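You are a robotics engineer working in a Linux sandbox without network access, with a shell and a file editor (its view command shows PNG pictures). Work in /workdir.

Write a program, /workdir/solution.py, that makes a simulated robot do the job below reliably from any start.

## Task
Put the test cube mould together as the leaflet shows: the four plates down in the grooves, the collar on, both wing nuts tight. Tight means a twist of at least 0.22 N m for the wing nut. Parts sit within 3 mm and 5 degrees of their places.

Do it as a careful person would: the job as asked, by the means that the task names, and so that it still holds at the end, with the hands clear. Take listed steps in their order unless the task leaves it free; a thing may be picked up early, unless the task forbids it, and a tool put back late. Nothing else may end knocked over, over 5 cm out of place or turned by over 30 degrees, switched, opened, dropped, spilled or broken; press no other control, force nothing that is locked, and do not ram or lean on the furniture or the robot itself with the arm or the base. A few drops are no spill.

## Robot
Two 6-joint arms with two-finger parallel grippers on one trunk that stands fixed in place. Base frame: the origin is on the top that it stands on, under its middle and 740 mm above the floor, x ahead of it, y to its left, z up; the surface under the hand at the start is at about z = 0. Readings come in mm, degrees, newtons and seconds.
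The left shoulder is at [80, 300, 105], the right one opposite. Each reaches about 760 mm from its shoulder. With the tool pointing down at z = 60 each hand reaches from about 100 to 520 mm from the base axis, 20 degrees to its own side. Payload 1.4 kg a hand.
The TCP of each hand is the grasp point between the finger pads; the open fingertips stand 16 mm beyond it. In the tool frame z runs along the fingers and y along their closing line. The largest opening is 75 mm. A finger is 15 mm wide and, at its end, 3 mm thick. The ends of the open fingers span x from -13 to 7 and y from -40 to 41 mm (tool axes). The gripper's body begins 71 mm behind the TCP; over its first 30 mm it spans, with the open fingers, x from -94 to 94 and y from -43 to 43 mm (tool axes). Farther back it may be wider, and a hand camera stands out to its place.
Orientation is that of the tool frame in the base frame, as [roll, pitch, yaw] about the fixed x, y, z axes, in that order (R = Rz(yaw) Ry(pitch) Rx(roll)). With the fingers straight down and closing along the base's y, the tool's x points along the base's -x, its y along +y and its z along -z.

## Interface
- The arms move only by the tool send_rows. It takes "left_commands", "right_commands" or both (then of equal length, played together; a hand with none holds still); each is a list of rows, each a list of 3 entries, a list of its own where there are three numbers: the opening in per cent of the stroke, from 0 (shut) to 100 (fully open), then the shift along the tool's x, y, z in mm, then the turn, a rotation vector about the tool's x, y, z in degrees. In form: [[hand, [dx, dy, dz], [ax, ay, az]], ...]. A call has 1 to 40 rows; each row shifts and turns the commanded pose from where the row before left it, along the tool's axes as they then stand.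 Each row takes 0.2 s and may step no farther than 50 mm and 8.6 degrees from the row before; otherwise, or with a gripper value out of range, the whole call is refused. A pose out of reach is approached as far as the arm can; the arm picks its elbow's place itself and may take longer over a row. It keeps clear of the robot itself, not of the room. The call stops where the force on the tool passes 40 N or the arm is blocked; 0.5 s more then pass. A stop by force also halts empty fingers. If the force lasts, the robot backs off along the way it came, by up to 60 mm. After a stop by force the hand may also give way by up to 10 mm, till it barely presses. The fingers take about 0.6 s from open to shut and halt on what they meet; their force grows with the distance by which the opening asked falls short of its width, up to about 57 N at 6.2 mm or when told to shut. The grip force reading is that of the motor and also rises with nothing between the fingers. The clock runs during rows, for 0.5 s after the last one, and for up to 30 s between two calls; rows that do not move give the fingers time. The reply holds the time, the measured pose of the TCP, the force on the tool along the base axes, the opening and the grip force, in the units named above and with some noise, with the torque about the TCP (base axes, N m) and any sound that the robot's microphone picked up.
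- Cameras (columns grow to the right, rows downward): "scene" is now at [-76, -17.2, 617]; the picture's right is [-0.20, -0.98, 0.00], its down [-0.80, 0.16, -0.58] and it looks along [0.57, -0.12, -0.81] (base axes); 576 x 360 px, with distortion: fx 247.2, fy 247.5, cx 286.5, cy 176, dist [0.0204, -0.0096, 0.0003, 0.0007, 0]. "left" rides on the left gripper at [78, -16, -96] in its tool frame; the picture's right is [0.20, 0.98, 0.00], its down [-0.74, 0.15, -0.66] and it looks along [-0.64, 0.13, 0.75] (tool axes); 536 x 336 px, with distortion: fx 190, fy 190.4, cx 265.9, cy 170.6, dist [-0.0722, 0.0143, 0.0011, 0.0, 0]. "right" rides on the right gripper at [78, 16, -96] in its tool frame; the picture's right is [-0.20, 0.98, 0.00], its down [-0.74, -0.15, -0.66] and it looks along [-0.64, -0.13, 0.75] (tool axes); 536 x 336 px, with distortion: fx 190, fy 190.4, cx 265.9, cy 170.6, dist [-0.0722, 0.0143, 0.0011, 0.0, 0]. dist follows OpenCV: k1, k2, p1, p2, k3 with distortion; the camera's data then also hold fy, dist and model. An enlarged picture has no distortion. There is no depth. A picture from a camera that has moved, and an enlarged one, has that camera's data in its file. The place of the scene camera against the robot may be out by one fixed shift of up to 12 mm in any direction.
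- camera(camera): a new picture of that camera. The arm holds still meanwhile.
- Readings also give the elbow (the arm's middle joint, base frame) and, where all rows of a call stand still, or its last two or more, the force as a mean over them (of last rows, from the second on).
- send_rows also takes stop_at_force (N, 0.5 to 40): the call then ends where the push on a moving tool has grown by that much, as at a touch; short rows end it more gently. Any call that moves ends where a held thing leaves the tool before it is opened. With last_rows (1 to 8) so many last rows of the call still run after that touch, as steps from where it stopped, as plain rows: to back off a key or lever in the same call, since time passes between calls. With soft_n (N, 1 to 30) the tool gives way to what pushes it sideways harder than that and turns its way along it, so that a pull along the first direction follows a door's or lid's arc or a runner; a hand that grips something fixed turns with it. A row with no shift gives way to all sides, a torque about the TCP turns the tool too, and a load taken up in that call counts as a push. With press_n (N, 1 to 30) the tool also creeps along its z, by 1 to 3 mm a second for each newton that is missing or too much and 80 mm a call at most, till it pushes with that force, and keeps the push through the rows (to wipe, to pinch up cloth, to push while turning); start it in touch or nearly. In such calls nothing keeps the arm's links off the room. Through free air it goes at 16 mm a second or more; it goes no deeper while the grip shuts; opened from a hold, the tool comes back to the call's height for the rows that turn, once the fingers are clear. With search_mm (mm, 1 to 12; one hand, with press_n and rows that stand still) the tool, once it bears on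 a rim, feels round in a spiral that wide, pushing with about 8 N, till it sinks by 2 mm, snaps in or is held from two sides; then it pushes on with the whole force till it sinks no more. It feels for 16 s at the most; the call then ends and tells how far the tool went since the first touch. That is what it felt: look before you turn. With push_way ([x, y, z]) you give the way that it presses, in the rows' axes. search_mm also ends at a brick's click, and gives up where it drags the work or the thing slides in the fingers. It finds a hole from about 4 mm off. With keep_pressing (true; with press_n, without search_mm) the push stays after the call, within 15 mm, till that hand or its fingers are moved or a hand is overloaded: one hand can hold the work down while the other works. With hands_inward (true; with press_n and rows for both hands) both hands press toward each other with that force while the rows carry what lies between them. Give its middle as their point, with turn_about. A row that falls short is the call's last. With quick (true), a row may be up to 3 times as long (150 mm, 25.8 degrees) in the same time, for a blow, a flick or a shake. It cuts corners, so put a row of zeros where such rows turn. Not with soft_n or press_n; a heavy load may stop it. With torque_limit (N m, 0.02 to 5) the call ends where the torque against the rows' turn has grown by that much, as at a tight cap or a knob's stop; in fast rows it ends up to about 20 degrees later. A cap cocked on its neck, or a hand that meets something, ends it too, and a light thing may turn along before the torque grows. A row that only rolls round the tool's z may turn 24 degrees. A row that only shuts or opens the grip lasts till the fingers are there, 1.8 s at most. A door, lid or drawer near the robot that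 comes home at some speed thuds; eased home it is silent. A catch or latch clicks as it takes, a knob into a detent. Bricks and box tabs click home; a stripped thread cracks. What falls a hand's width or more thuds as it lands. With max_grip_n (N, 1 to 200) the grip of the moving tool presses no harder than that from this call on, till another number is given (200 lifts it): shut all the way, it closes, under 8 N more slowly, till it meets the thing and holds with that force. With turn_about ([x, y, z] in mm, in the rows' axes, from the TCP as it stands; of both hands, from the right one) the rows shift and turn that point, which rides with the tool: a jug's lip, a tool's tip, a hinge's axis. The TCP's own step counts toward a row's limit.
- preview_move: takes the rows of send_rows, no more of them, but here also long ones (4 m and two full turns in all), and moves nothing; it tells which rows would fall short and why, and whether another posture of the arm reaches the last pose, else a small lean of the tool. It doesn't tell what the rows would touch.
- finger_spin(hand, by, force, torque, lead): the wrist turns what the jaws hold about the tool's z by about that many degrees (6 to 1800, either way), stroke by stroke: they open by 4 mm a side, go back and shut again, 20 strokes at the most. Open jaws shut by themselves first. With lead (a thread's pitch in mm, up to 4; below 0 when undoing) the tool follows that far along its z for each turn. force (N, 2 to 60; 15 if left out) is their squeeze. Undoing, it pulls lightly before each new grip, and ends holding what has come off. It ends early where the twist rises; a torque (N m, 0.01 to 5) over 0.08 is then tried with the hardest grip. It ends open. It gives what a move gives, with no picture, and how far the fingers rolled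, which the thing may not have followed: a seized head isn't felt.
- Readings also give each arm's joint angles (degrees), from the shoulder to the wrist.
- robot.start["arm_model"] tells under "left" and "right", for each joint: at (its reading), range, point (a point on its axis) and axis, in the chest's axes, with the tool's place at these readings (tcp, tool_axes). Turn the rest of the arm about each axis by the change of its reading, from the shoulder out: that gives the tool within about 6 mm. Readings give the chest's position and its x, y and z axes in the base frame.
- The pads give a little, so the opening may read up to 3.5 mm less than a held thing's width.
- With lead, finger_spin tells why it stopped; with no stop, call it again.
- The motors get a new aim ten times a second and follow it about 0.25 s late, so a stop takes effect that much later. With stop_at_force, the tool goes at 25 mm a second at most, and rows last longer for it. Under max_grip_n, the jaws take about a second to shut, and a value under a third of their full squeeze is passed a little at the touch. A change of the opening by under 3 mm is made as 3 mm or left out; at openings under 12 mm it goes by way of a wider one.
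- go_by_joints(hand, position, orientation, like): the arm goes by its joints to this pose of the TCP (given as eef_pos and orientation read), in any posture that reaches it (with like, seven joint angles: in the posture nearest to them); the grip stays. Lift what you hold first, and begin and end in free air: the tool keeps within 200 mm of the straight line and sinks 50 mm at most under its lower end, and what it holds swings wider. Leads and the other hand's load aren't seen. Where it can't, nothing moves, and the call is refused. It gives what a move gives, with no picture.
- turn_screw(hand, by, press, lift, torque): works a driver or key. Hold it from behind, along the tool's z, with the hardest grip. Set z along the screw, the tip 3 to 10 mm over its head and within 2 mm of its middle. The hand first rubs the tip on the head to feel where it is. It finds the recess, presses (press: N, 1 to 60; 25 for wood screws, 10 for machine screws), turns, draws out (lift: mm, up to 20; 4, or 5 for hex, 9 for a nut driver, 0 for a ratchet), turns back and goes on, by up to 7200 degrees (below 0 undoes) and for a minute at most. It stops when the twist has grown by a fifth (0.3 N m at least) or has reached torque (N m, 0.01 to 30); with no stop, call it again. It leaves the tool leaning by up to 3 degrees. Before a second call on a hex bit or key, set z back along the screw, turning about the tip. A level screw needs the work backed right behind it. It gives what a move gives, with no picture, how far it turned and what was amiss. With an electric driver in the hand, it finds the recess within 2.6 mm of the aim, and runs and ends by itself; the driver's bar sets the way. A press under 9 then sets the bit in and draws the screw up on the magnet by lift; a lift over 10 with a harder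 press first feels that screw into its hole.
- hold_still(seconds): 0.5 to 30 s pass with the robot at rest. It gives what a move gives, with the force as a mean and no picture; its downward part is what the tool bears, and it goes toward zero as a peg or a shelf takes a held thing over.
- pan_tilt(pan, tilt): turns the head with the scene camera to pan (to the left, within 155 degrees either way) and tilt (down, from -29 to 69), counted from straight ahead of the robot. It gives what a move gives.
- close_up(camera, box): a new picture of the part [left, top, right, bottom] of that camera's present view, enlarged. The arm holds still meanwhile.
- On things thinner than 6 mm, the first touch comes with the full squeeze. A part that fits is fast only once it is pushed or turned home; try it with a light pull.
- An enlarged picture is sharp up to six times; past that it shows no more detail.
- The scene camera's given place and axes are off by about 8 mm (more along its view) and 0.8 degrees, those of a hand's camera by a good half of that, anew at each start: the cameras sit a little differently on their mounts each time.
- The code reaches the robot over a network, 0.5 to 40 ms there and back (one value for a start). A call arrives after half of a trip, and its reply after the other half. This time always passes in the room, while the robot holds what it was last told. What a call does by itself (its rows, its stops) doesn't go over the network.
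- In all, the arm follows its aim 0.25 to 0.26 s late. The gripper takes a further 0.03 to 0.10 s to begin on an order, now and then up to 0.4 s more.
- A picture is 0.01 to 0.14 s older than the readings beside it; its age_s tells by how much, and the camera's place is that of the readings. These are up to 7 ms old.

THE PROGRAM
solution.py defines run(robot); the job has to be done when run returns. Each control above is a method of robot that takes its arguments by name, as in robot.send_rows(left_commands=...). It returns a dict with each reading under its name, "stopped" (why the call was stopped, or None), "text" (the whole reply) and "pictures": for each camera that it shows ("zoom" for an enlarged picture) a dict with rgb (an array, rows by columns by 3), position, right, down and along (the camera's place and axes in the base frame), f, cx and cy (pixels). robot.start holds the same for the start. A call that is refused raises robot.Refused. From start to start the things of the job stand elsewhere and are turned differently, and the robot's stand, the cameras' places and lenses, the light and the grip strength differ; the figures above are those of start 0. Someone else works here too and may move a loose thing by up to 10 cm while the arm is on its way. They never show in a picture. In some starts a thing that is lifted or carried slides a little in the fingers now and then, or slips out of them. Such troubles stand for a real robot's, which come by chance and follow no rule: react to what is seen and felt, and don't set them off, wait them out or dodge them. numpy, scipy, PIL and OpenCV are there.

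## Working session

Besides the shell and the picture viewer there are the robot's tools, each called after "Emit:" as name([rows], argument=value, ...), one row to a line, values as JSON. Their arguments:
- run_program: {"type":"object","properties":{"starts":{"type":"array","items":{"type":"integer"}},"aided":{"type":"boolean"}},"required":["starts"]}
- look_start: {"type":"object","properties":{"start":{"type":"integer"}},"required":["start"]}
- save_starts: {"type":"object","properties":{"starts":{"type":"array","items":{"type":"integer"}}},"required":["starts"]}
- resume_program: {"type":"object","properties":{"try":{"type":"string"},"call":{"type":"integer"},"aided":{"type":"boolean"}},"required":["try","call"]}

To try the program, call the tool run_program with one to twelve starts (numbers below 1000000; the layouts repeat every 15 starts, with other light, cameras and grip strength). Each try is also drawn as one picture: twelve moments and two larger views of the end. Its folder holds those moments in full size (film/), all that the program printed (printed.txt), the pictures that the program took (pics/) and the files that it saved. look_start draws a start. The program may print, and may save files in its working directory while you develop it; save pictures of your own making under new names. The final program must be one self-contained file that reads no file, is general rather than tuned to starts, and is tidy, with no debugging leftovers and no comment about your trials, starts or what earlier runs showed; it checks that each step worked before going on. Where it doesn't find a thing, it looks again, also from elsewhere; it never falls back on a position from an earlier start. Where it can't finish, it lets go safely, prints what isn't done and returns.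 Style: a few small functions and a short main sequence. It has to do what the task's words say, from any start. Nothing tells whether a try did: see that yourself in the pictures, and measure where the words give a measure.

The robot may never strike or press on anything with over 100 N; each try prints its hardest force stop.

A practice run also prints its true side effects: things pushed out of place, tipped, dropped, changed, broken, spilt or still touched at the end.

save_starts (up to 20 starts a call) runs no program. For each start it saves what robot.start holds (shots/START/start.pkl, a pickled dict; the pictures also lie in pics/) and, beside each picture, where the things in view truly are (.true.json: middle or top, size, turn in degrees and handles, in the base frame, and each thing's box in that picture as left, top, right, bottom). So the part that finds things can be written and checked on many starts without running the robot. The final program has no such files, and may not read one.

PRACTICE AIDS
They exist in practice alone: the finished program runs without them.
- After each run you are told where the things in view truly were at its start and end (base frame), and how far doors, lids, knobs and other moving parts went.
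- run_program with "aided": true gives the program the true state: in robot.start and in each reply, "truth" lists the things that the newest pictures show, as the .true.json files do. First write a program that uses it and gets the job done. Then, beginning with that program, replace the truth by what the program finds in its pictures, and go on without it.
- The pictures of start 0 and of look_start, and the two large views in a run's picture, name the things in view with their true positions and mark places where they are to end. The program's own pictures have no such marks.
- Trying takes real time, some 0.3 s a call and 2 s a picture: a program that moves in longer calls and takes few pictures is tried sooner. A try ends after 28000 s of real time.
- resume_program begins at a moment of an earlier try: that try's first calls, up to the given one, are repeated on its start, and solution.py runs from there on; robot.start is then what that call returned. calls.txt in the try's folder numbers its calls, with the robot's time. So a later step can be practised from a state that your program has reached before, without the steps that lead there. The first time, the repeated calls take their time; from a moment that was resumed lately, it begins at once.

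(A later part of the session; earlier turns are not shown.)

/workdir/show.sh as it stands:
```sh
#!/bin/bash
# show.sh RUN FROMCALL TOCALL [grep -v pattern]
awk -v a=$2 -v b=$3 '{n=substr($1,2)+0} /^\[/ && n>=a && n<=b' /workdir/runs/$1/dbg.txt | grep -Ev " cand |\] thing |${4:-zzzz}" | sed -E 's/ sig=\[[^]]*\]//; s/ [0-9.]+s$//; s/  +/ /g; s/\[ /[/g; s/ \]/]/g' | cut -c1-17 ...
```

```bash
cd /workdir && ./show.sh 028_start30 560 645 | head -100; ls runs/028_start30/states | tail -22
```

```text
[560 t1617] swing right n=2 to [-35. -15. 85. 80. 57. 103.] miss [-0.4 -0.2 0.3 0. -0.1 -1.1]
[561 t1618] grip left 0 -> 0.0 force 43.7
[562 t1624] swing left n=1 to [-9.9 -14.9 124.3 89.6 93.2 80.9] miss [-0.9 0.2 0. 0.2 -0.2 -0.4]
[563 t1624] fit#213 nut sc=0.65 su=1 (183.5,278.7,12.2|-114.0,-1.0,122.5) d=[-3.2 -0.8 -1.3 -0.8 -1.3 -0.3]
[564 t1626] swing left n=1 to [-8.7 -10.7 133.7 78.3 93.9 82.2] miss [0.2 -0.4 0.3 0.2 -0.3 -0.1]
[565 t1626] fit#214 nut sc=0.68 su=2 (184.8,278.7,12.4|-114.0,-1.1,122.6) d=[0.9 -0.1 0. 0.1 0.2 0.1]
[566 t1628] line left {'stop_at_force': 25} miss [-1.5 -0.6 -0.5 -0. 0.1 -0.2] F=[-0.2 0.3 1.9] w=0.0 
[567 t1629] line left miss [0.1 0.3 -0.3 0.2 0.1 0.] F=[0.7 -1.3 -1.5] w=0.0 
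[567 t1629] settle left (179.2,285.5,37.3|158.3,0.7,-89.9) miss [0.1 0.3 -0.3 0.2 0.1 0.]
[568 t1632] line left miss [-0.7 0.3 0.9 0.2 0.3 0.] F=[0. -0.3 1.9] w=0.0 
[569 t1633] line left miss [-0.5 0.4 0.6 0.2 0.3 0.1] F=[0.1 1.6 2.5] w=0.0 
[570 t1635] line left miss [-3. -0.4 1.1 -0.1 0.6 -0.1] F=[3.2 0.6 3.5] w=0.0 
[571 t1637] line left miss [-3.2 -0.7 2.7 -0.4 0.7 -0.3] F=[1.6 0.5 4.2] w=0.0 
[572 t1639] line left miss [-5. 2.5 2.8 0.4 1.3 -0.9] F=[-3.7 2.5 3.2] w=0.0 
[573 t1641] HUNT nut(192.5,252.9,12.3|-114.0,-1.1,122.6)
[574 t1646] swing left n=1 to [-21.2 -40.7 120. 72.6 70.9 73.7] miss [0.3 0.6 -0.4 -0.2 0.3 0.4]
[576 t1646] traces left [249. 147.] [188. 249.] [933. 1005.] [1209. 1318.]
[577 t1650] swing left n=1 to [-1.7 -48.4 124.5 80.1 91.1 92.3] miss [-0.3 -0.2 0.1 -0.4 -0.3 -0.7]
[580 t1657] swing left n=1 to [-18.2 18.2 111.5 79.4 76.2 35.9] miss [-0.3 -0.8 0.3 -0.6 0.1 0.2]
[584 t1671] swing left n=2 to [67. -52. 133.3 76.3 107.3 -67.8] miss [-0.3 0.6 -0.1 0.1 -0.6 -0.]
[586 t1671] fit#215 mould sc=0.78 su=7 (314.9,38.0,4.1|-0.1,0.1,-77.9) d=[1.1 1.5 4.1 -0. 0.1 0.2]
[587 t1671] VERDICT#216 at [187.6 248.8 12.] merit 0.63 score 0.48 (194.5,254.6,18.2|-109.2,4.6,120.9) mid [185.1 248.6 14.3]
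[587 t1671] hunt gives 
[587 t1671] PLAN 5.6 pick right nut(194.5,254.6,18.2|-109.2,4.6,120.9) g36
[590 t1700] swing left n=3 to [-35. -15. 85. 80. 57. 103.] miss [0.1 0. -0. 0.2 0.3 -0.]
[591 t1701] grip right 52 -> 52.3 force 0.1
[593 t1717] text: send_rows right hand out of reach, approached as far as the arm can: row 26 (row 26: the arm would meet the robot's body; short by 10.0 mm and 1.0 degre
[593 t1717] TROUBLE the right arm fell short of its aim
[593 t1717] PRINT Once more: the right arm fell short of its aim
[593 t1717] PLAN 6.4 pick right nut(194.5,254.6,18.2|-109.2,4.6,120.9) g37
[594 t1719] grip right 52 -> 52.3 force 0.1
[596 t1723] swing right n=1 to [81.9 52. 38.3 62.7 114.1 46.3] miss [0.1 0.8 -1.3 0.7 0. 0.3]
[597 t1723] fit#217 nut sc=0.64 su=6 (195.8,255.9,14.8|-112.2,2.2,116.2) d=[0.9 2.3 -4. 3.6 -1.5 -4.6]
[598 t1725] swing right n=1 to [82.9 61. 32.5 65.9 118.1 51.5] miss [0.1 -0.7 1.6 -0.6 -0.3 -0.]
[599 t1725] fit#218 nut sc=0.67 su=13 (194.2,256.7,15.5|-113.5,1.3,117.1) d=[-1.4 0.6 -0.3 1.3 -0.7 0.9]
[600 t1727] line right {'stop_at_force': 25} miss [-1.6 -2.9 -1.7 -1. 0.7 0.3] F=[0.3 9.3 3.4] w=52.3 
[601 t1728] line right miss [-0.1 0.6 2.9 -0.1 -0.1 0.2] F=[-0.8 -5.8 -0.1] w=52.3 
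[602 t1728] text: send_rows right hand out of reach, approached as far as the arm can: row 1 (row 1: the arm would meet the robot's body; short by 6.0 mm and 1.0 degrees)
[602 t1728] TROUBLE the right arm fell short of its aim
[602 t1728] PRINT Once more: the right arm fell short of its aim
[602 t1728] PLAN 7.3 pick right nut(194.5,256.5,15.7|-113.4,1.2,117.0) g37
[603 t1730] grip right 52 -> 52.3 force 0.1
[605 t1732] swing right n=1 to [83.2 58.8 37.3 62.3 118.7 50.6] miss [-0.1 -0.2 1.4 -1.7 0.2 0.1]
[606 t1732] fit#219 nut sc=0.70 su=7 (194.5,256.6,16.9|-113.9,0.7,117.7) d=[0.1 -0. 1.1 0.7 -0.2 0.7]
[607 t1734] line right miss [0.2 0.8 0.5 0.2 0.2 -0.2] F=[1.7 9.4 2.5] w=52.3 
[607 t1734] settle right (175.5,246.5,37.8|-180.0,35.8,-152.3) miss [0.2 0.8 0.5 0.2 0.2 -0.2]
[608 t1735] text: send_rows right hand out of reach, approached as far as the arm can: row 1 (row 1: the arm would meet the robot's body; short by 4.0 mm and 0.0 degrees)
[608 t1735] TROUBLE the right arm fell short of its aim
[608 t1735] PRINT Once more: the right arm fell short of its aim
[608 t1735] PLAN 9.6 pick right nut(194.4,256.5,16.0|-113.8,0.8,117.7) g37
[609 t1736] grip right 52 -> 52.3 force 0.1
[611 t1738] swing right n=1 to [83.3 57.6 39.8 60.5 118.9 49.8] miss [0.3 0.2 -0.1 0.2 0.6 0.1]
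[612 t1738] fit#220 nut sc=0.69 su=11 (193.6,257.2,16.6|-114.1,0.6,118.1) d=[-0.8 0.7 0.5 0.3 -0.2 0.4]
[613 t1740] line right {'stop_at_force': 25} miss [-0.4 -3.4 0.1 -0.4 0.3 0.2] F=[0.6 8.7 3.9] w=52.3 
[614 t1741] line right miss [-0.4 -3.3 -0.3 -0.4 0.3 0.3] F=[-0.4 2.2 2.5] w=52.3 
[615 t1742] text: send_rows right hand out of reach, approached as far as the arm can: row 1 (row 1: the arm would meet the robot's body; short by 3.0 mm and 0.0 degrees)
[615 t1742] TROUBLE the right arm fell short of its aim
[615 t1742] PRINT Once more: the right arm fell short of its aim
[615 t1742] PLAN 12.4 pick right nut(194.0,256.6,16.1|-114.0,0.6,118.0) g37
[616 t1759] grip right 52 -> 52.3 force 0.0
[618 t1761] swing right n=1 to [83.4 57. 40.9 59.6 118.9 49.4] miss [0.1 1.4 -2.2 0.3 0.3 0.3]
[619 t1761] fit#221 nut sc=0.71 su=2 (193.6,256.5,16.4|-114.2,0.5,118.3) d=[-0.4 -0.1 0.2 0.2 -0.1 0.3]
[620 t1763] line right {'stop_at_force': 25} miss [-0.2 -0. 1.6 0.4 -0.1 -0.2] F=[1.2 9.2 3.3] w=52.3 
[621 t1764] text: send_rows right hand out of reach, approached as far as the arm can: row 1 (row 1: the arm would meet the robot's body; short by 3.0 mm and 1.0 degrees)
[621 t1764] TROUBLE the right arm fell short of its aim
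[621 t1764] PRINT Once more: the right arm fell short of its aim
[621 t1764] PLAN 15.2 pick right nut(193.8,256.5,16.2|-114.2,0.5,118.3) g37
[622 t1781] grip right 52 -> 52.3 force 0.1
[624 t1783] swing right n=1 to [83.4 56.6 41.8 58.9 119. 49.1] miss [0. 0.9 -1.6 0.7 -0.1 -0.1]
[625 t1783] fit#222 nut sc=0.71 su=2 (193.4,256.4,16.1|-114.3,0.4,118.5) d=[-0.4 -0.2 -0.1 0.1 -0.1 0.2]
[626 t1784] line right {'stop_at_force': 25} miss [-1.2 -2.5 0.2 -0.4 0.2 0.4] F=[1.4 8.2 5.3] w=52.3 
[627 t1785] text: send_rows right hand out of reach, approached as far as the arm can: row 1 (row 1: the arm would meet the robot's body; short by 5.0 mm and 1.0 degrees)
[627 t1785] TROUBLE the right arm fell short of its aim
[627 t1785] PRINT Once more: the right arm fell short of its aim
[627 t1785] PLAN 18.1 pick right nut(193.6,256.5,16.2|-114.3,0.3,118.5) g37
[628 t1802] grip right 52 -> 52.3 force 0.0
[630 t1804] swing right n=1 to [83.4 56.3 42.4 58.4 118.9 48.9] miss [0.1 -0.2 0.4 -0.7 -0.2 0.]
[631 t1804] fit#223 nut sc=0.72 su=4 (193.2,256.9,16.6|-114.4,0.2,118.7) d=[-0.5 0.4 0.4 0.2 -0. 0.2]
[632 t1805] line right {'stop_at_force': 25} miss [-0.8 -2.6 0.2 -0.7 0.1 -0.1] F=[1.2 4.4 2.3] w=52.3 
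[633 t1806] line right miss [-0.7 -2.5 0.4 -0.7 0.1 -0.] F=[0.4 3.8 2.3] w=52.3 
[634 t1808] line right miss [-0.7 -2.5 0.5 -0.7 0.1 -0.] F=[0.1 3.2 2.2] w=52.3 
[634 t1808] settle right (174.7,246.1,37.8|-180.0,36.3,-151.3) miss [-0.7 -2.5 0.5 -0.7 0.1 -0.]
[635 t1808] text: send_rows right hand out of reach, approached as far as the arm can: row 1 (row 1: the arm would meet the robot's body; short by 5.0 mm and 0.0 degrees)
[635 t1808] TROUBLE the right arm fell short of its aim
[635 t1808] PRINT Once more: the right arm fell short of its aim
[635 t1808] PLAN 21.0 pick right nut(193.5,256.4,16.3|-114.3,0.2,118.7) g37
[636 t1825] grip right 52 -> 52.3 force 0.0
[638 t1827] swing right n=1 to [83.4 56. 42.9 58. 118.9 48.7] miss [0.1 0.1 1.2 -1.9 0.3 -0.1]
[639 t1827] fit#224 nut sc=0.72 su=5 (193.1,256.3,15.4|-114.4,0.2,118.9) d=[-0.4 -0.2 -0.8 0.1 -0. 0.2]
[640 t1829] line right miss [0.7 3.1 5.2 0.5 -0.4 -0.1] F=[-0.9 -6.6 0.4] w=52.3 
[641 t1830] text: send_rows right hand out of reach, approached as far as the arm can: row 2 (row 2: the arm would meet the robot's body; short by 3.0 mm and 0.0 degrees)
[641 t1830] TROUBLE the right arm fell short of its aim
[641 t1830] PRINT Once more: the right arm fell short of its aim
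[641 t1830] TROUBLE too much has gone wrong
[641 t1830] PRINT Giving up: too much has gone wrong. Not done: 1 x nut, tightening the nuts
[644 t1846] swing right n=2 to [-35. -15. 85. 80. 57. 103.] miss [-0.4 -1. 2.9 -1.5 0.4 -0.]
[644 t1846] cal left [-3.3 0.6 -1.2 3.3 -1. -1.1 0.5 0.4 0.2 0.6 -0.4 -0.7 0.2 0. 0.7 -0.6 -0.1 0.] gap [0.3 1.6 1.3 3. 4.1 4.6]
[644 t1846] cal right [2.9 0.8 -0.5 -4. 0.7 -3.2 -0.5 -0.1 0.3 0.1 0.5 2.2 -0.1 -0. 0. 0.1 -0.1 0.1] gap [0.2 4.8 7. 8.4 3.1 4.6]
[644 t1846] real
0424_nut2.pkl
0437_nut2.pkl
0449_nut2.pkl
0460_nut2.pkl
0472_nut2.pkl
0486_nut2.pkl
0497_nut2.pkl
0509_nut2.pkl
0521_nut1.pkl
0526_nut1.pkl
0533_nut1R.pkl
0552_nut1.pkl
0557_nut1.pkl
0573_nut1R.pkl
0587_nut1.pkl
0593_nut1.pkl
0602_nut1.pkl
0608_nut1.pkl
0615_nut1.pkl
0621_nut1.pkl
0627_nut1.pkl
0635_nut1.pkl
```

```bash
cd /workdir && grep -h "text:" runs/028_start*/dbg.txt | sed -E 's/^\[[0-9]+ t[0-9]+\] +//' | sed -E 's/[0-9.]+/N/g' | sort | uniq -c | sort -rn | cut -c1-260; grep -E "leant|STOPPED|REFUSED" runs/028_start*/dbg.txt | grep -v "torque" | cut -c1-220
```

```text
    760 text: send_rows stops so far: N, the hardest at N N
      8 text: send_rows right hand out of reach, approached as far as the arm can: row N (row N: the arm would meet the robot's body; short by N mm and N degrees)
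      1 text: send_rows the left upper arm leant on something, up to N N
      1 text: send_rows right hand out of reach, approached as far as the arm can: row N (row N: the arm would meet the other arm; short by N mm and N degrees) | the right forearm leant on something, up to N N
      1 text: send_rows right hand out of reach, approached as far as the arm can: row N (row N: the arm would meet the other arm; short by N mm and N degrees) | the left upper arm leant on something, up to N N
      1 text: send_rows left hand out of reach, approached as far as the arm can: row N (row N: the arm would meet the robot's body; short by N mm and N degrees)
      1 text: send_rows left hand out of reach, approached as far as the arm can: row N (row N: the arm can't take that pose from this posture; short by N mm and N degrees)
      1 text: send_rows left hand out of reach, approached as far as the arm can: row N (row N: joint N, N at its end (N is at the shoulder); short by N mm and N degrees) | stops so far: N, the hardest at N N
      1 text: send_rows heard: thud
      1 text: go_by_joints the right forearm leant on something, up to N N
      1 text: go_by_joints the left upper arm leant on something, up to N N
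      1 text: go_by_joints stops so far: N, the hardest at N N
runs/028_start30/dbg.txt:[526 t1401]    text: send_rows right hand out of reach, approached as far as the arm can: row 36 (row 36: the arm would meet the other arm; short by 5.0 mm and 2.0 degrees) | the right forearm le
runs/028_start30/dbg.txt:[527 t1421]    text: go_by_joints the right forearm leant on something, up to 13 N
runs/028_start30/dbg.txt:[528 t1429]    text: send_rows the left upper arm leant on something, up to 6 N
runs/028_start30/dbg.txt:[557 t1579]    text: send_rows right hand out of reach, approached as far as the arm can: row 40 (row 40: the arm would meet the other arm; short by 8.0 mm and 2.0 degrees) | the left upper arm l
runs/028_start30/dbg.txt:[558 t1600]    text: go_by_joints the left upper arm leant on something, up to 5 N
runs/028_start31/dbg.txt:[192 t463] STOPPED send_rows stopped in row 8 (left hand): the held thing left the tool; the commanded pose is now the measured one
runs/028_start31/dbg.txt:[573 t1472] STOPPED send_rows stopped in row 9 (left hand): the held thing left the tool; the commanded pose is now the measured one
runs/028_start31/dbg.txt:[637 t1641] STOPPED send_rows stopped in row 11 (left hand): the held thing left the tool; the commanded pose is now the measured one
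runs/028_start33/dbg.txt:[393 t1077] STOPPED send_rows stopped in row 3 (left hand): the force on the tool passed its limit at 40 N (the readings are from after the stop); the commanded pose is now the measured one
runs/028_start33/dbg.txt:[638 t1690] STOPPED send_rows stopped in row 9 (left hand): the held thing left the tool; the commanded pose is now the measured one
runs/028_start34/dbg.txt:[72 t161] STOPPED send_rows stopped in row 22 (left hand): the held thing left the tool; the commanded pose is now the measured one
runs/028_start34/dbg.txt:[169 t443] STOPPED send_rows stopped in row 9 (right hand): the held thing left the tool; the commanded pose is now the measured one
runs/028_start39/dbg.txt:[167 t445] STOPPED send_rows stopped in row 27 (right hand): the held thing left the tool; the commanded pose is now the measured one
runs/028_start39/dbg.txt:[378 t1093] REFUSED go_by_joints it found no way there; nothing moved
runs/028_start39/dbg.txt:[379 t1093] REFUSED go_by_joints it found no way there; nothing moved
runs/028_start42/dbg.txt:[286 t795] STOPPED send_rows stopped in row 1 (left hand): the force on the tool passed its limit at 40 N (the readings are from after the stop); the commanded pose is now the measured one
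```

```bash
cd /workdir && grep -n " mould " runs/028_start31/dbg.txt | awk '{print $1,$2,$5,$7}' | sed -E 's/^[0-9]+://' | awk 'NR%4==0' | tail -70
```

```text
[109 t260] sc=0.68 (347.6,253.2,0.3|0.1,0.3,-6.1)
[140 t340] sc=0.68 (346.5,251.1,-0.6|-0.2,0.3,-6.5)
[172 t410] sc=0.69 (345.8,252.1,-1.4|0.3,0.6,-6.4)
[269 t701] sc=0.71 (346.3,253.3,0.1|-0.2,0.5,-6.0)
[303 t786] sc=0.80 (345.8,253.3,-0.6|0.1,0.4,-6.1)
[369 t1003] sc=0.72 (346.4,252.6,0.6|-0.3,0.3,-6.1)
[392 t1088] sc=0.70 (346.5,253.6,-0.7|0.2,0.0,-6.3)
[445 t1202] sc=0.70 (345.9,253.7,0.1|0.1,0.1,-6.1)
[495 t1300] sc=0.70 (345.8,252.9,0.2|-0.0,0.2,-6.2)
[550 t1418] sc=0.70 (345.8,252.6,-0.5|0.1,0.4,-6.3)
[641 t1660] sc=0.07 (347.0,253.6,0.6|0.2,0.1,-6.1)
[680 t1763] sc=0.75 (361.1,226.3,-0.1|-0.0,0.4,4.4)
[724 t1879] sc=0.76 (361.3,227.0,0.2|-0.0,0.4,4.5)
[770 t2000] sc=0.75 (363.2,226.1,1.1|-0.1,0.1,4.4)
[818 t2101] sc=0.73 (361.3,228.0,-0.8|0.2,0.1,4.3)
```

```bash
cd /workdir && ./show.sh 028_start31 560 660 | cut -c1-200
```

```text
[560 t1436] HOME nut
[560 t1436] PLAN 20.8 pick left nut(416.1,445.6,7.8|90.0,-0.1,87.4) g24
[561 t1450] grip left 52 -> 51.7 force 0.2
[562 t1456] swing left n=2 to [-19. 39.5 57.5 82.2 89.6 -21.6] miss [0.1 0.8 -1.1 0.7 0. 0.2]
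[563 t1456] fit#198 nut sc=0.63 su=3 (414.5,447.0,6.6|90.5,-0.1,87.2) d=[-1.6 1.3 -1.2 0.1 0.4 -0.1]
[564 t1459] swing left n=1 to [-19. 39.4 69.1 70.7 89.7 -21.8] miss [-0.2 0.2 -0.1 -0.1 -0.1 0.2]
[565 t1459] fit#199 nut sc=0.67 su=2 (415.5,446.9,7.6|90.2,-0.2,87.2) d=[-0.7 0.6 0.2 0. 0.1 -0.]
[566 t1460] line left {'stop_at_force': 25} miss [1.7 -0.9 0.9 -0. -0.1 0.1] F=[0.1 0.1 1.7] w=51.7 
[567 t1462] line left miss [0.9 -0.1 0.5 -0.1 0.1 -0.3] F=[3.9 2.2 1.5] w=51.7 
[567 t1462] settle left (434.3,445.5,37.4|180.0,0.8,177.2) miss [0.9 -0.1 0.5 -0.1 0.1 -0.3]
[568 t1464] line left {'stop_at_force': 22} miss [-0.8 -0.2 -1.5 0.1 0.1 -0.3] F=[-0.3 -0.3 2.4] w=51.7 
[569 t1465] line left miss [-1. -0.2 -1.3 0. 0.3 0.2] F=[-6.5 -2.8 0.1] w=51.7 
[570 t1466] line left miss [-1.5 0.2 -0.3 -0. 0.4 0.2] F=[-1.9 -1.4 -2.] w=51.7 
[570 t1466] settle left (434.3,445.5,19.4|180.0,0.8,177.2) miss [-1.5 0.2 -0.3 -0. 0.4 0.2]
[571 t1468] line left miss [-2.3 0. 1.7 -0. 0.4 -0.2] F=[5.5 2.4 11.3] w=51.5 
[572 t1469] grip left 0 -> 38.0 force 52.5
[573 t1472] STOPPED send_rows stopped in row 9 (left hand): the held thing left the tool; the commanded pose is now the measured one
[573 t1472] TROUBLE the nut slipped out of the fingers
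[573 t1472] PRINT Once more: the nut slipped out of the fingers
[574 t1473] grip left 52 -> 52.3 force 0.2
[575 t1476] swing left n=1 to [-18.9 40.3 53.1 86.4 89.9 -22.1] miss [-0.1 -1.1 0.5 0.9 0.1 0.]
[575 t1476] HUNT nut(416.0,445.4,33.4|90.4,0.0,86.8)
[576 t1483] swing left n=1 to [-40.6 24. 67. 68.9 67.3 64.4] miss [-0.5 -0.4 0.6 0.1 0.1 -0.]
[578 t1483] traces left [395. 446.]
[579 t1487] swing left n=1 to [-49.9 30.2 87.3 68.8 54.4 44.7] miss [-0.2 -0.3 0. 0. 0.2 0.3]
[582 t1492] swing left n=1 to [-26.5 -2.3 102.1 62.8 89.3 37.5] miss [0. -0.1 0.2 0. -0.3 0.2]
[585 t1496] swing left n=1 to [-25.4 -1.3 90.2 67.8 100. 85.] miss [0.2 0.2 -0.3 -0.1 0.1 -0.3]
[587 t1496] VERDICT#200 at [395.3 446.2 12.] merit 0.91 score 0.50 (404.7,445.9,12.8|-111.5,3.3,82.6) mid [393.7 447.1 8.5]
[587 t1496] hunt gives 
[587 t1496] PLAN 2.8 pick left nut(404.7,445.9,12.8|-111.5,3.3,82.6) g37
[588 t1504] grip left 52 -> 52.3 force 0.0
[589 t1512] swing left n=1 to [-30. 1.8 112.2 38.3 70.4 -32.6] miss [-0.2 0.1 -0.2 0.5 -0.1 0.2]
[590 t1512] fit#201 nut sc=0.70 su=5 (409.0,446.7,8.9|-113.0,1.1,82.2) d=[4.5 1. -4.2 2. -1.8 -0.3]
[591 t1515] swing left n=1 to [-30.4 5.4 121.8 24. 69.3 -32.8] miss [-0.1 -0.2 0.4 -0.3 0.1 -0.1]
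[592 t1515] fit#202 nut sc=0.66 su=8 (407.8,446.5,10.4|-113.6,0.7,82.1) d=[-1.1 -0.2 1. 0.3 -0.7 -0.1]
[593 t1516] line left {'stop_at_force': 25} miss [-0.2 0.5 -0. 0.2 0.1 0.1] F=[0.2 -0.5 1.6] w=52.3 
[593 t1516] settle left (386.8,449.4,31.8|-180.0,35.5,172.1) miss [-0.2 0.5 -0. 0.2 0.1 0.1]
[594 t1518] line left {'stop_at_force': 22} miss [-1.3 -1.3 3.8 -0.2 0.2 -0.1] F=[-7. -2.2 18.7] w=52.0 
[595 t1519] grip left 52 -> 52.0 force 0.1
[596 t1521] TROUBLE the nut was not caught
[596 t1521] PRINT Once more: the nut was not caught
[596 t1521] HUNT nut(407.9,446.5,10.0|-113.5,0.8,82.1)
[597 t1529] swing left n=1 to [-45.8 19.6 87.1 59.3 46.3 29.5] miss [-0.1 -0.3 0.2 -0.8 -0. 0.1]
[599 t1529] traces left [667. 371.] [394. 446.]
[600 t1532] swing left n=1 to [-56.6 16.4 87. 60.9 45.1 49.4] miss [-0.1 0. -0.1 0.1 -0.2 -0.2]
[603 t1537] swing left n=1 to [-26.9 12.1 100. 40.7 81.3 37.9] miss [0.2 -0. 0.2 0.4 -0.1 0.1]
[606 t1542] swing left n=1 to [-18.6 -1.5 100.5 58.9 91. -16.7] miss [0.1 -0. -0.1 0. -0.1 -0.1]
[608 t1542] VERDICT#203 at [393.6 445.6 12.] merit 0.87 score 0.48 (405.2,445.9,13.0|-114.4,-6.0,86.3) mid [394.5 447.1 8.1]
[608 t1542] hunt gives 
[608 t1542] PLAN 5.8 pick left nut(405.2,445.9,13.0|-114.4,-6.0,86.3) g37
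[609 t1550] grip left 52 -> 52.3 force 0.0
[610 t1554] swing left n=1 to [-30.2 -0.8 116.2 33.1 70.7 -28.4] miss [-0.1 0.2 -0.1 0.3 -0. 0.]
[611 t1554] fit#204 nut sc=0.69 su=5 (407.6,446.8,10.2|-114.3,-1.4,82.5) d=[2.5 1.2 -2.8 -4.5 0.5 -3.8]
[612 t1557] swing left n=1 to [-30.9 4.4 123.1 22.6 68.4 -32.6] miss [0. -0.2 0.2 0.1 0.2 0.]
[613 t1557] fit#205 nut sc=0.72 su=2 (407.1,446.8,11.3|-114.6,-0.9,82.1) d=[-0.6 -0.1 0.6 -0.6 -0.2 -0.4]
[614 t1558] line left {'stop_at_force': 25} miss [-0.5 0.2 -0.5 -0.1 0.3 0.1] F=[1.3 0.9 1.7] w=52.3 
[614 t1558] settle left (386.0,449.9,32.5|180.0,36.6,172.1) miss [-0.5 0.2 -0.5 -0.1 0.3 0.1]
[615 t1560] line left {'stop_at_force': 22} miss [-1.8 -0.7 3.2 -0.2 0.3 0.1] F=[-6.8 -1.4 16.7] w=52.0 
[616 t1561] line left miss [-1.8 -0.7 3.2 -0.2 0.3 0.1] F=[-6.9 -2.3 16.9] w=52.0 
[617 t1562] line left miss [-1.9 -1.1 2.1 -0.2 0.3 0.] F=[-11.3 -1.2 23.2] w=52.0 
[617 t1562] settle left (386.0,449.9,14.5|180.0,36.6,172.1) miss [-1.9 -1.1 2.1 -0.2 0.3 0.]
[618 t1564] line left miss [-2.2 -1.3 0.1 -0.4 0.5 0.] F=[-14.8 -3.3 22.5] w=51.7 
[619 t1565] grip left 0 -> 37.7 force 51.8
[621 t1568] fit#206 nut sc=0.41 su=49 (415.5,449.7,42.3|-114.1,0.2,80.9) d=[1.1 -1.2 2.7 -1.2 2. 0.1]
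[621 t1568] fit#207 nut sc=0.47 su=28 (417.7,449.0,42.4|-115.8,0.3,79.2) d=[3.5 -1.6 2.5 -1.5 0.4 -1.6]
[621 t1568] fit#208 nut sc=0.64 su=8 (425.0,448.8,40.6|-116.8,-0.6,80.7) d=[10.9 -2. 0.5 -0.9 -0.8 -0.1]
[621 t1568] held moved [-2.7 -0.9 -1.1 1.1 1.8 -1.1] w 37.7
[621 t1568] PLAN 1.6 insert left (-120.0,0.0,85.5|0.0,0.0,-45.0)
[623 t1604] swing left n=4 to [80.5 10.9 149.4 77.5 147.7 -28.7] miss [-0.4 1. 0.1 -0.2 0.8 -0.8]
[624 t1604] fit#209 mould sc=0.76 su=17 (346.3,251.5,1.3|0.5,0.6,-6.3) d=[0.6 -2.2 1.4 0.4 0.3 -0.2]
[625 t1604] fit#210 nut sc=0.48 su=11 (226.7,267.0,97.4|-0.7,2.1,-51.3) d=[-0.4 0.8 -0.5 -0.3 1.8 0.2]
[625 t1604] fit#211 nut sc=0.64 su=26 (230.7,268.7,92.2|-1.6,2.0,-51.7) d=[3.7 2.6 -5.7 -0.9 2.5 -0.2]
[625 t1604] fit#212 nut sc=0.68 su=7 (231.8,269.3,90.5|-2.1,1.9,-51.8) d=[4.9 3.3 -7.4 -1.2 2.7 -0.3]
[625 t1604] held moved [-4.5 0.3 5.7 -0. -2.5 0.8] w 37.7
[626 t1606] line left miss [1.5 -3.6 -0.6 -0.1 -0. -0.1] F=[3.2 2.9 2.7] w=37.7 
[627 t1607] line left miss [0. 1.1 -0.4 0.4 0.5 0.] F=[-1.8 -6.5 -1.8] w=37.7 
[628 t1608] line left miss [0. -0.1 -0.6 0.5 0.3 0.1] F=[2.8 4.5 2.3] w=37.7 
[628 t1608] settle left (217.1,257.3,107.8|-179.2,-75.8,36.9) miss [0. -0.1 -0.6 0.5 0.3 0.1]
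[629 t1608] fit#213 nut sc=0.65 su=14 (225.9,264.4,90.4|0.2,1.2,-51.7) d=[-0.6 -0.6 -1.6 0.2 0.1 -0.7]
[629 t1608] fit#214 nut sc=0.67 su=4 (226.9,264.9,88.9|-0.2,1.0,-52.0) d=[0.5 -0. -3. -0.2 0.3 -1.1]
[629 t1608] fit#215 nut sc=0.68 su=2 (227.2,265.0,88.5|-0.3,0.8,-52.4) d=[0.8 0.1 -3.4 -0.4 0.2 -1.4]
[629 t1608] held moved [-1.8 0.1 -0.4 -0.6 0. 0.4] w 37.7
[629 t1608] fit#216 mould sc=0.77 su=3 (345.7,253.2,1.0|0.1,0.6,-6.0) d=[0.1 0.1 1.1 0. 0.3 0.2]
[629 t1608] SIGHT [-0.1 -1.7 2.6 0.6 0.8 -0.7] ekf [0.4 -1.7 4.4 0.3 1. -0.5]
[630 t1610] line left miss [-0.5 -0.3 -0.2 0.2 0.4 0.3] F=[-8.1 -5. -0.2] w=37.7 
[631 t1612] line left miss [-0.7 1.7 -0.3 0.1 0.4 0.2] F=[-8.1 -4. 0.3] w=37.7 
[631 t1612] settle left (218.2,257.5,107.8|-179.4,-75.5,38.1) miss [-0.7 1.7 -0.3 0.1 0.4 0.2]
[632 t1620] WORK nut to -6 False z=[3.2 3.1] first=[-1.8 0.5 3.2 -0.3 0.3 0.2] last=[-1. 1.1 3.1 0.8 -0.1 0.5]
[633 t1620] fit#217 nut sc=0.66 su=3 (227.1,267.2,89.8|0.1,0.9,-51.3) d=[0.2 0.1 -0.6 0. 0.5 -1.1]
[633 t1620] fit#218 nut sc=0.68 su=4 (227.7,267.5,88.8|-0.1,0.9,-51.4) d=[0.9 0.5 -1.5 -0.2 0.7 -1.3]
[633 t1620] fit#219 nut sc=0.68 su=2 (228.0,267.6,88.4|-0.3,0.7,-51.8) d=[1.2 0.7 -1.9 -0.4 0.7 -1.6]
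[633 t1620] held moved [-0.6 0. 0.4 -1. -0.4 0.6] w 37.7
[633 t1620] fit#220 mould sc=0.76 su=9 (346.3,255.5,1.1|0.1,0.6,-6.1) d=[0.7 2.5 1.1 0. 0.3 0.1]
[633 t1620] SIGHT [0.1 -1.2 1.9 0.5 0.4 -0.2] ekf [-1.1 1. 3.8 0.2 0.7 -0.1]
[633 t1620] DEPTH [0.4 0.2 0.2 0.5 0.4 -0.2]
[633 t1620] RELEASE left (227.0,265.8,86.0|-0.1,0.2,-51.2) base(345.9,253.0,-0.0|0.1,0.3,-6.2)
[634 t1622] text: send_rows left hand out of reach, approached as far as the arm can: row 1 (row 1: the arm can't take that pose from this posture; short by 0.0 mm and 3.
[634 t1622] TROUBLE the left arm fell short of its aim
[634 t1622] PRINT Once more: the left arm fell short of its aim
[635 t1624] grip left 34 -> 38.0 force 32.2
[637 t1641] STOPPED send_rows stopped in row 11 (left hand): the held thing left the tool; the commanded pose is now the measured one
[637 t1641] TROUBLE the left arm was stopped on its way
[637 t1641] PRINT Once more: the left arm was stopped on its way
[638 t1642] grip left 34 -> 34.3 force 0.1
[640 t1660] swing left n=2 to [-15.2 -36.4 131.2 80.1 78.3 114.2] miss [1.1 -0.3 -0.2 -1.2 0.4 2.9]
[641 t1660] fit#221 mould sc=0.07 su=1 (347.0,253.6,0.6|0.2,0.1,-6.1) d=[0.9 0.6 0.6 0.1 -0.2 0.1]
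[642 t1660] fit#222 mould sc=0.69 su=28 (363.3,225.8,3.2|-0.0,-0.4,4.3) d=[16.9 -27.1 3.2 -0.2 -0.7 10.5]
[643 t1660] fit#223 nut sc=0.65 su=5 (241.6,218.7,85.9|-0.4,1.1,-66.8) d=[0.8 -0.2 -0.1 0.4 0.7 -26.8]
[643 t1660] NUT -120 gap 7.50 off [0.3 0.1 -0.1 0. 0.8 -26.8] 
[644 t1665] line left {'stop_at_force': 25} miss [1.7 0.8 -0.2 -0.1 -0.5 0.6] F=[-2.7 0.7 -2.2] w=34.3 
[645 t1666] line left miss [-0.8 -0. -0.3 -0.2 0.2 0.] F=[-0.9 1.2 -2.1] w=34.3 
[645 t1666] settle left (239.7,222.4,128.3|179.8,-12.8,-67.0) miss [-0.8 -0. -0.3 -0.2 0.2 0.]
[646 t1668] line left {'stop_at_force': 22} miss [0.8 0.4 0.8 0.5 -0.2 0.1] F=[0.6 0.5 2.2] w=34.3 
[647 t1669] line left miss [1.3 1.4 -0.4 0.5 0. 0.4] F=[-1. -1.5 1.9] w=34.3 
[648 t1670] line left miss [1. 0.3 0.8 -0.1 -0.3 -0.] F=[1.2 -2.5 1.] w=34.3 
[648 t1670] settle left (239.7,222.4,106.3|179.8,-12.8,-67.0) miss [1. 0.3 0.8 -0.1 -0.3 -0.]
[649 t1672] grip left 0 -> 14.8 force 52.0
[650 t1679] SCREW left (241.2,218.6,85.9|-0.1,0.2,-67.0) want 225.0 step 7.5 -> 224.5 False twist [0.06, 0.09, -0.04] -> [-0.08, 0.03, 0.1] dz -0.4 w 14.8 F=[1.2 -3. 8.5]
[651 t1680] grip left 34 -> 33.8 force 0.0
[653 t1684] grip left 34 -> 33.8 force 0.1
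[656 t1703] swing left n=3 to [0.9 -11.6 117.1 79.3 78. 68.9] miss [0. -0.1 0.1 -0. -0.2 0.5]
[657 t1703] fit#224 mould sc=0.77 su=9 (359.7,225.4,-0.2|-0.1,0.7,4.4) d=[-0.5 -3.2 -0.2 -0.4 0.4 -0.3]
[658 t1703] fit#225 nut sc=0.55 su=2 (241.9,216.8,86.6|0.6,0.0,68.9) d=[0.5 -0.6 1.1 0.2 0.2 0.6]
[658 t1703] NUT -120 gap 6.72 off [-0.2 -0.4 1. 0.3 -0.1 0.6] 
[659 t1705] line left miss [-0.1 -0.3 -0.1 0.2 -0.1 0.] F=[0.8 -0.2 1.7] w=33.8 
[659 t1705] settle left (243.3,221.0,127.8|179.7,-13.1,-111.1) miss [-0.1 -0.3 -0.1 0.2 -0.1 0.]
[660 t1707] line left {'stop_at_force': 22} miss [-0.1 -0.1 0.7 -0.3 -0. 0.2] F=[0.6 -0.6 2.4] w=33.8 
[660 t1707] settle left (243.1,221.1,105.8|179.7,-13.1,-111.1) miss [-0.1 -0.1 0.7 -0.3 -0. 0.2]
```

```bash
cd /workdir && ./show.sh 028_start39 366 380 | cut -c1-230; ./show.sh 028_start38 112 141 | uniq | cut -c1-200 | head -60
```

```text
[366 t1054] line right {'stop_at_force': 25} miss [-0.5 -0.5 1.4 0.2 -0.1 0.1] F=[3. 1.1 5.7] w=67.9 
[366 t1054] WORK collar to 2 True z=[-16.6] first=[-0.6 -0.3 -16.6 0.2 -0.2 0.1] last=[-0.6 -0.3 -16.6 0.2 -0.2 0.1]
[366 t1054] RELEASE right (263.1,-169.6,58.0|0.1,0.2,13.9) base(262.9,-169.5,-0.0|0.1,0.2,13.9)
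[367 t1057] grip right 75 -> 74.9 force 0.1
[369 t1059] fit#185 collar sc=0.82 su=0 (263.2,-170.2,58.3|0.1,0.2,14.0) d=[0.1 -0.7 0.3 -0. 0.1 0.1]
[369 t1059] HOME collar
[369 t1059] PLAN 4.0 pick left nut(77.7,60.7,8.2|90.3,2.7,165.7) g16
[371 t1070] swing right n=1 to [-35. -15. 85. 80. 57. 103.] miss [-0. -0.2 -0.6 1. -0.1 -0.2]
[372 t1072] grip left 52 -> 51.4 force 0.1
[374 t1084] swing left n=1 to [84.9 -12.4 120.3 60.4 85.9 -19.] miss [-0.3 0. 1. -0.8 -0.9 0.1]
[375 t1084] fit#186 nut sc=0.62 su=2 (77.0,59.3,8.9|90.5,2.4,165.4) d=[-0.7 -1.4 0.7 -0.1 0.4 -0.3]
[376 t1090] text: send_rows left hand out of reach, approached as far as the arm can: row 24 (row 24: the arm would meet the robot's body; short by 10.0 mm and 0.0 degree
[376 t1090] TROUBLE the left arm fell short of its aim
[376 t1090] PRINT Once more: the left arm fell short of its aim
[376 t1090] PLAN 3.9 pick left nut(77.3,60.5,8.2|90.3,2.4,165.5) g15
[377 t1093] grip left 52 -> 51.4 force 0.0
[378 t1093] REFUSED go_by_joints it found no way there; nothing moved
[378 t1093] PRINT Giving up: it found no way there; nothing moved. Not done: 2 x nut, tightening the nuts
[379 t1093] REFUSED go_by_joints it found no way there; nothing moved
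[379 t1093] Traceback (most recent call last):
[379 t1093] cal left [-1.6 0.4 -1.1 4.8 -0.2 0.1 0.3 0.2 0.2 0.1 -0. -1.8 -0. 0. 0.1 0.1 0.1 -0.] gap [0.3 2.5 1.6 7.1 3.2 5.]
[379 t1093] cal right [0.5 0.3 -0.9 1.6 -1.5 -1.1 -0. 0. -0.2 0.1 -0.6 -1.9 0. 0. -0.1 -0.3 0. -0.] gap [0.2 2. 1.2 3.9 3.9 1.9]
[379 t1093] real
[112 t318] WORK side to 11 True z=[3. -2.4 -6.5] first=[-0.4 -0.4 3. -0. 0.1 -0.2] last=[0.7 -0.3 -6.5 0.1 0.1 -0.1]
[113 t320] line left {'stop_at_force': 25} miss [-0. -0. 1.7 -0.1 0.1 0.1] F=[-1.7 0.4 -1.1] w=9.0 
[113 t320] WORK side to 2 True z=[-17.3] first=[-0.1 0.1 -17.3 0.1 0.1 0.1] last=[-0.1 0.1 -17.3 0.1 0.1 0.1]
[113 t320] RELEASE left (377.2,218.5,7.9|0.0,-0.2,74.7) base(348.8,226.3,-0.1|0.0,-0.2,74.7)
[114 t321] grip left 31 -> 30.8 force 0.1
[116 t323] fit#45 side sc=0.76 su=6 (376.8,220.6,6.6|0.5,-0.1,74.8) d=[-0.2 2.1 -1.2 0. 0.4 0.1]
[116 t323] notch 1.60
[116 t323] HOME side
[116 t323] PLAN 0.0 pick left side(-78.9,181.3,0.4|-0.1,-0.0,78.8) g6
[117 t325] grip left 31 -> 30.8 force 0.1
[119 t340] swing left n=2 to [140.9 -20.9 120.4 80.5 90. 39.7] miss [0.5 0.1 -0.3 0.2 -1.3 0.4]
[120 t340] fit#46 side sc=0.67 su=30 (-84.8,180.6,5.1|1.2,0.5,79.3) d=[-5.3 -0.6 4.6 -0.3 1.4 0.5]
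[120 t340] notch 1.60
[121 t343] swing left n=1 to [132.5 -10.6 124.3 66.3 90. 31.5] miss [-0.3 0.4 -0.4 0.1 0.1 -0.4]
[122 t343] fit#47 side sc=0.67 su=13 (-80.9,181.2,2.6|0.7,0.2,79.2) d=[-0.7 -1.2 1.8 -0.1 0.6 0.2]
[122 t343] notch 1.20
[123 t344] line left {'stop_at_force': 25} miss [-1.8 0.5 0.8 0.2 0.5 0.1] F=[-1.2 -3. 1.8] w=30.8 
[124 t346] line left miss [0.2 -0.5 -0.2 -0.3 -0.1 0.2] F=[-1.9 -3.1 0.8] w=30.8 
[124 t346] settle left (-79.7,180.6,71.0|-180.0,0.0,79.2) miss [0.2 -0.5 -0.2 -0.3 -0.1 0.2]
[125 t348] line left {'stop_at_force': 22} miss [0.7 0.8 -0. -0. 0.1 -0.] F=[-1. 0.5 1.6] w=30.8 
[126 t349] line left miss [0.1 1.4 -0.5 0.1 0. -0.3] F=[3.4 2.1 -0.7] w=30.8 
[127 t350] line left miss [0.4 1. -0.4 0.1 0. -0.1] F=[-1.1 -0.9 -1.8] w=30.8 
[127 t350] settle left (-79.7,180.6,42.0|-180.0,0.0,79.2) miss [0.4 1. -0.4 0.1 0. -0.1]
[128 t351] grip left 0 -> 9.0 force 54.0
[130 t354] fit#48 side sc=0.68 su=8 (-83.1,178.1,39.8|1.7,0.5,78.9) d=[0.4 -0.3 0.4 0.6 0.7 -0.3]
[130 t354] fit#49 side sc=0.67 su=5 (-83.0,178.9,40.4|1.5,-0.4,79.1) d=[0.4 0.1 0.9 1.4 0.4 -0.1]
[130 t354] fit#50 side sc=0.68 su=3 (-82.9,178.9,39.9|1.7,-0.4,79.1) d=[0.5 0.1 0.4 1.5 0.6 -0.1]
[130 t354] held moved [-0.3 0.5 -0.4 0.8 0.4 0.2] w 9.0
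[130 t354] PLAN 0.0 insert left (0.0,29.5,8.0|0.0,0.0,180.0)
[130 t354] TROUBLE the left arm finds no free way
[130 t354] PRINT Once more: the left arm finds no free way
[130 t354] PLAN 0.0 insert left (0.0,29.5,8.0|0.0,0.0,180.0)
[130 t354] TROUBLE the left arm finds no free way
[130 t354] PRINT Once more: the left arm finds no free way
[130 t354] PLAN 0.0 insert left (0.0,29.5,8.0|0.0,0.0,180.0)
[130 t354] TROUBLE the left arm finds no free way
[130 t354] PRINT Once more: the left arm finds no free way
[130 t354] PLAN 0.0 insert left (0.0,29.5,8.0|0.0,0.0,180.0)
[130 t354] TROUBLE the left arm finds no free way
[130 t354] PRINT Once more: the left arm finds no free way
[130 t354] PLAN 0.0 insert left (0.0,29.5,8.0|0.0,0.0,180.0)
[130 t354] TROUBLE the left arm finds no free way
[130 t354] PRINT Once more: the left arm finds no free way
[130 t354] PLAN 0.0 insert left (0.0,29.5,8.0|0.0,0.0,180.0)
[130 t354] TROUBLE the left arm finds no free way
[130 t354] PRINT Once more: the left arm finds no free way
[130 t354] PLAN 0.0 insert left (0.0,29.5,8.0|0.0,0.0,180.0)
[130 t354] TROUBLE the left arm finds no free way
[130 t354] PRINT Once more: the left arm finds no free way
[130 t354] PLAN 0.0 insert left (0.0,29.5,8.0|0.0,0.0,180.0)
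[130 t354] TROUBLE the left arm finds no free way
[130 t354] PRINT Once more: the left arm finds no free way
[130 t354] PLAN 0.0 insert left (0.0,29.5,8.0|0.0,0.0,180.0)
[130 t354] TROUBLE the left arm finds no free way
[130 t354] PRINT Once more: the left arm finds no free way
[130 t354] PLAN 0.0 insert left (0.0,29.5,8.0|0.0,0.0,180.0)
[130 t354] TROUBLE the left arm finds no free way
[130 t354] PRINT Once more: the left arm finds no free way
[130 t354] PLAN 0.0 insert left (0.0,29.5,8.0|0.0,0.0,180.0)
[130 t354] TROUBLE the left arm finds no free way
```

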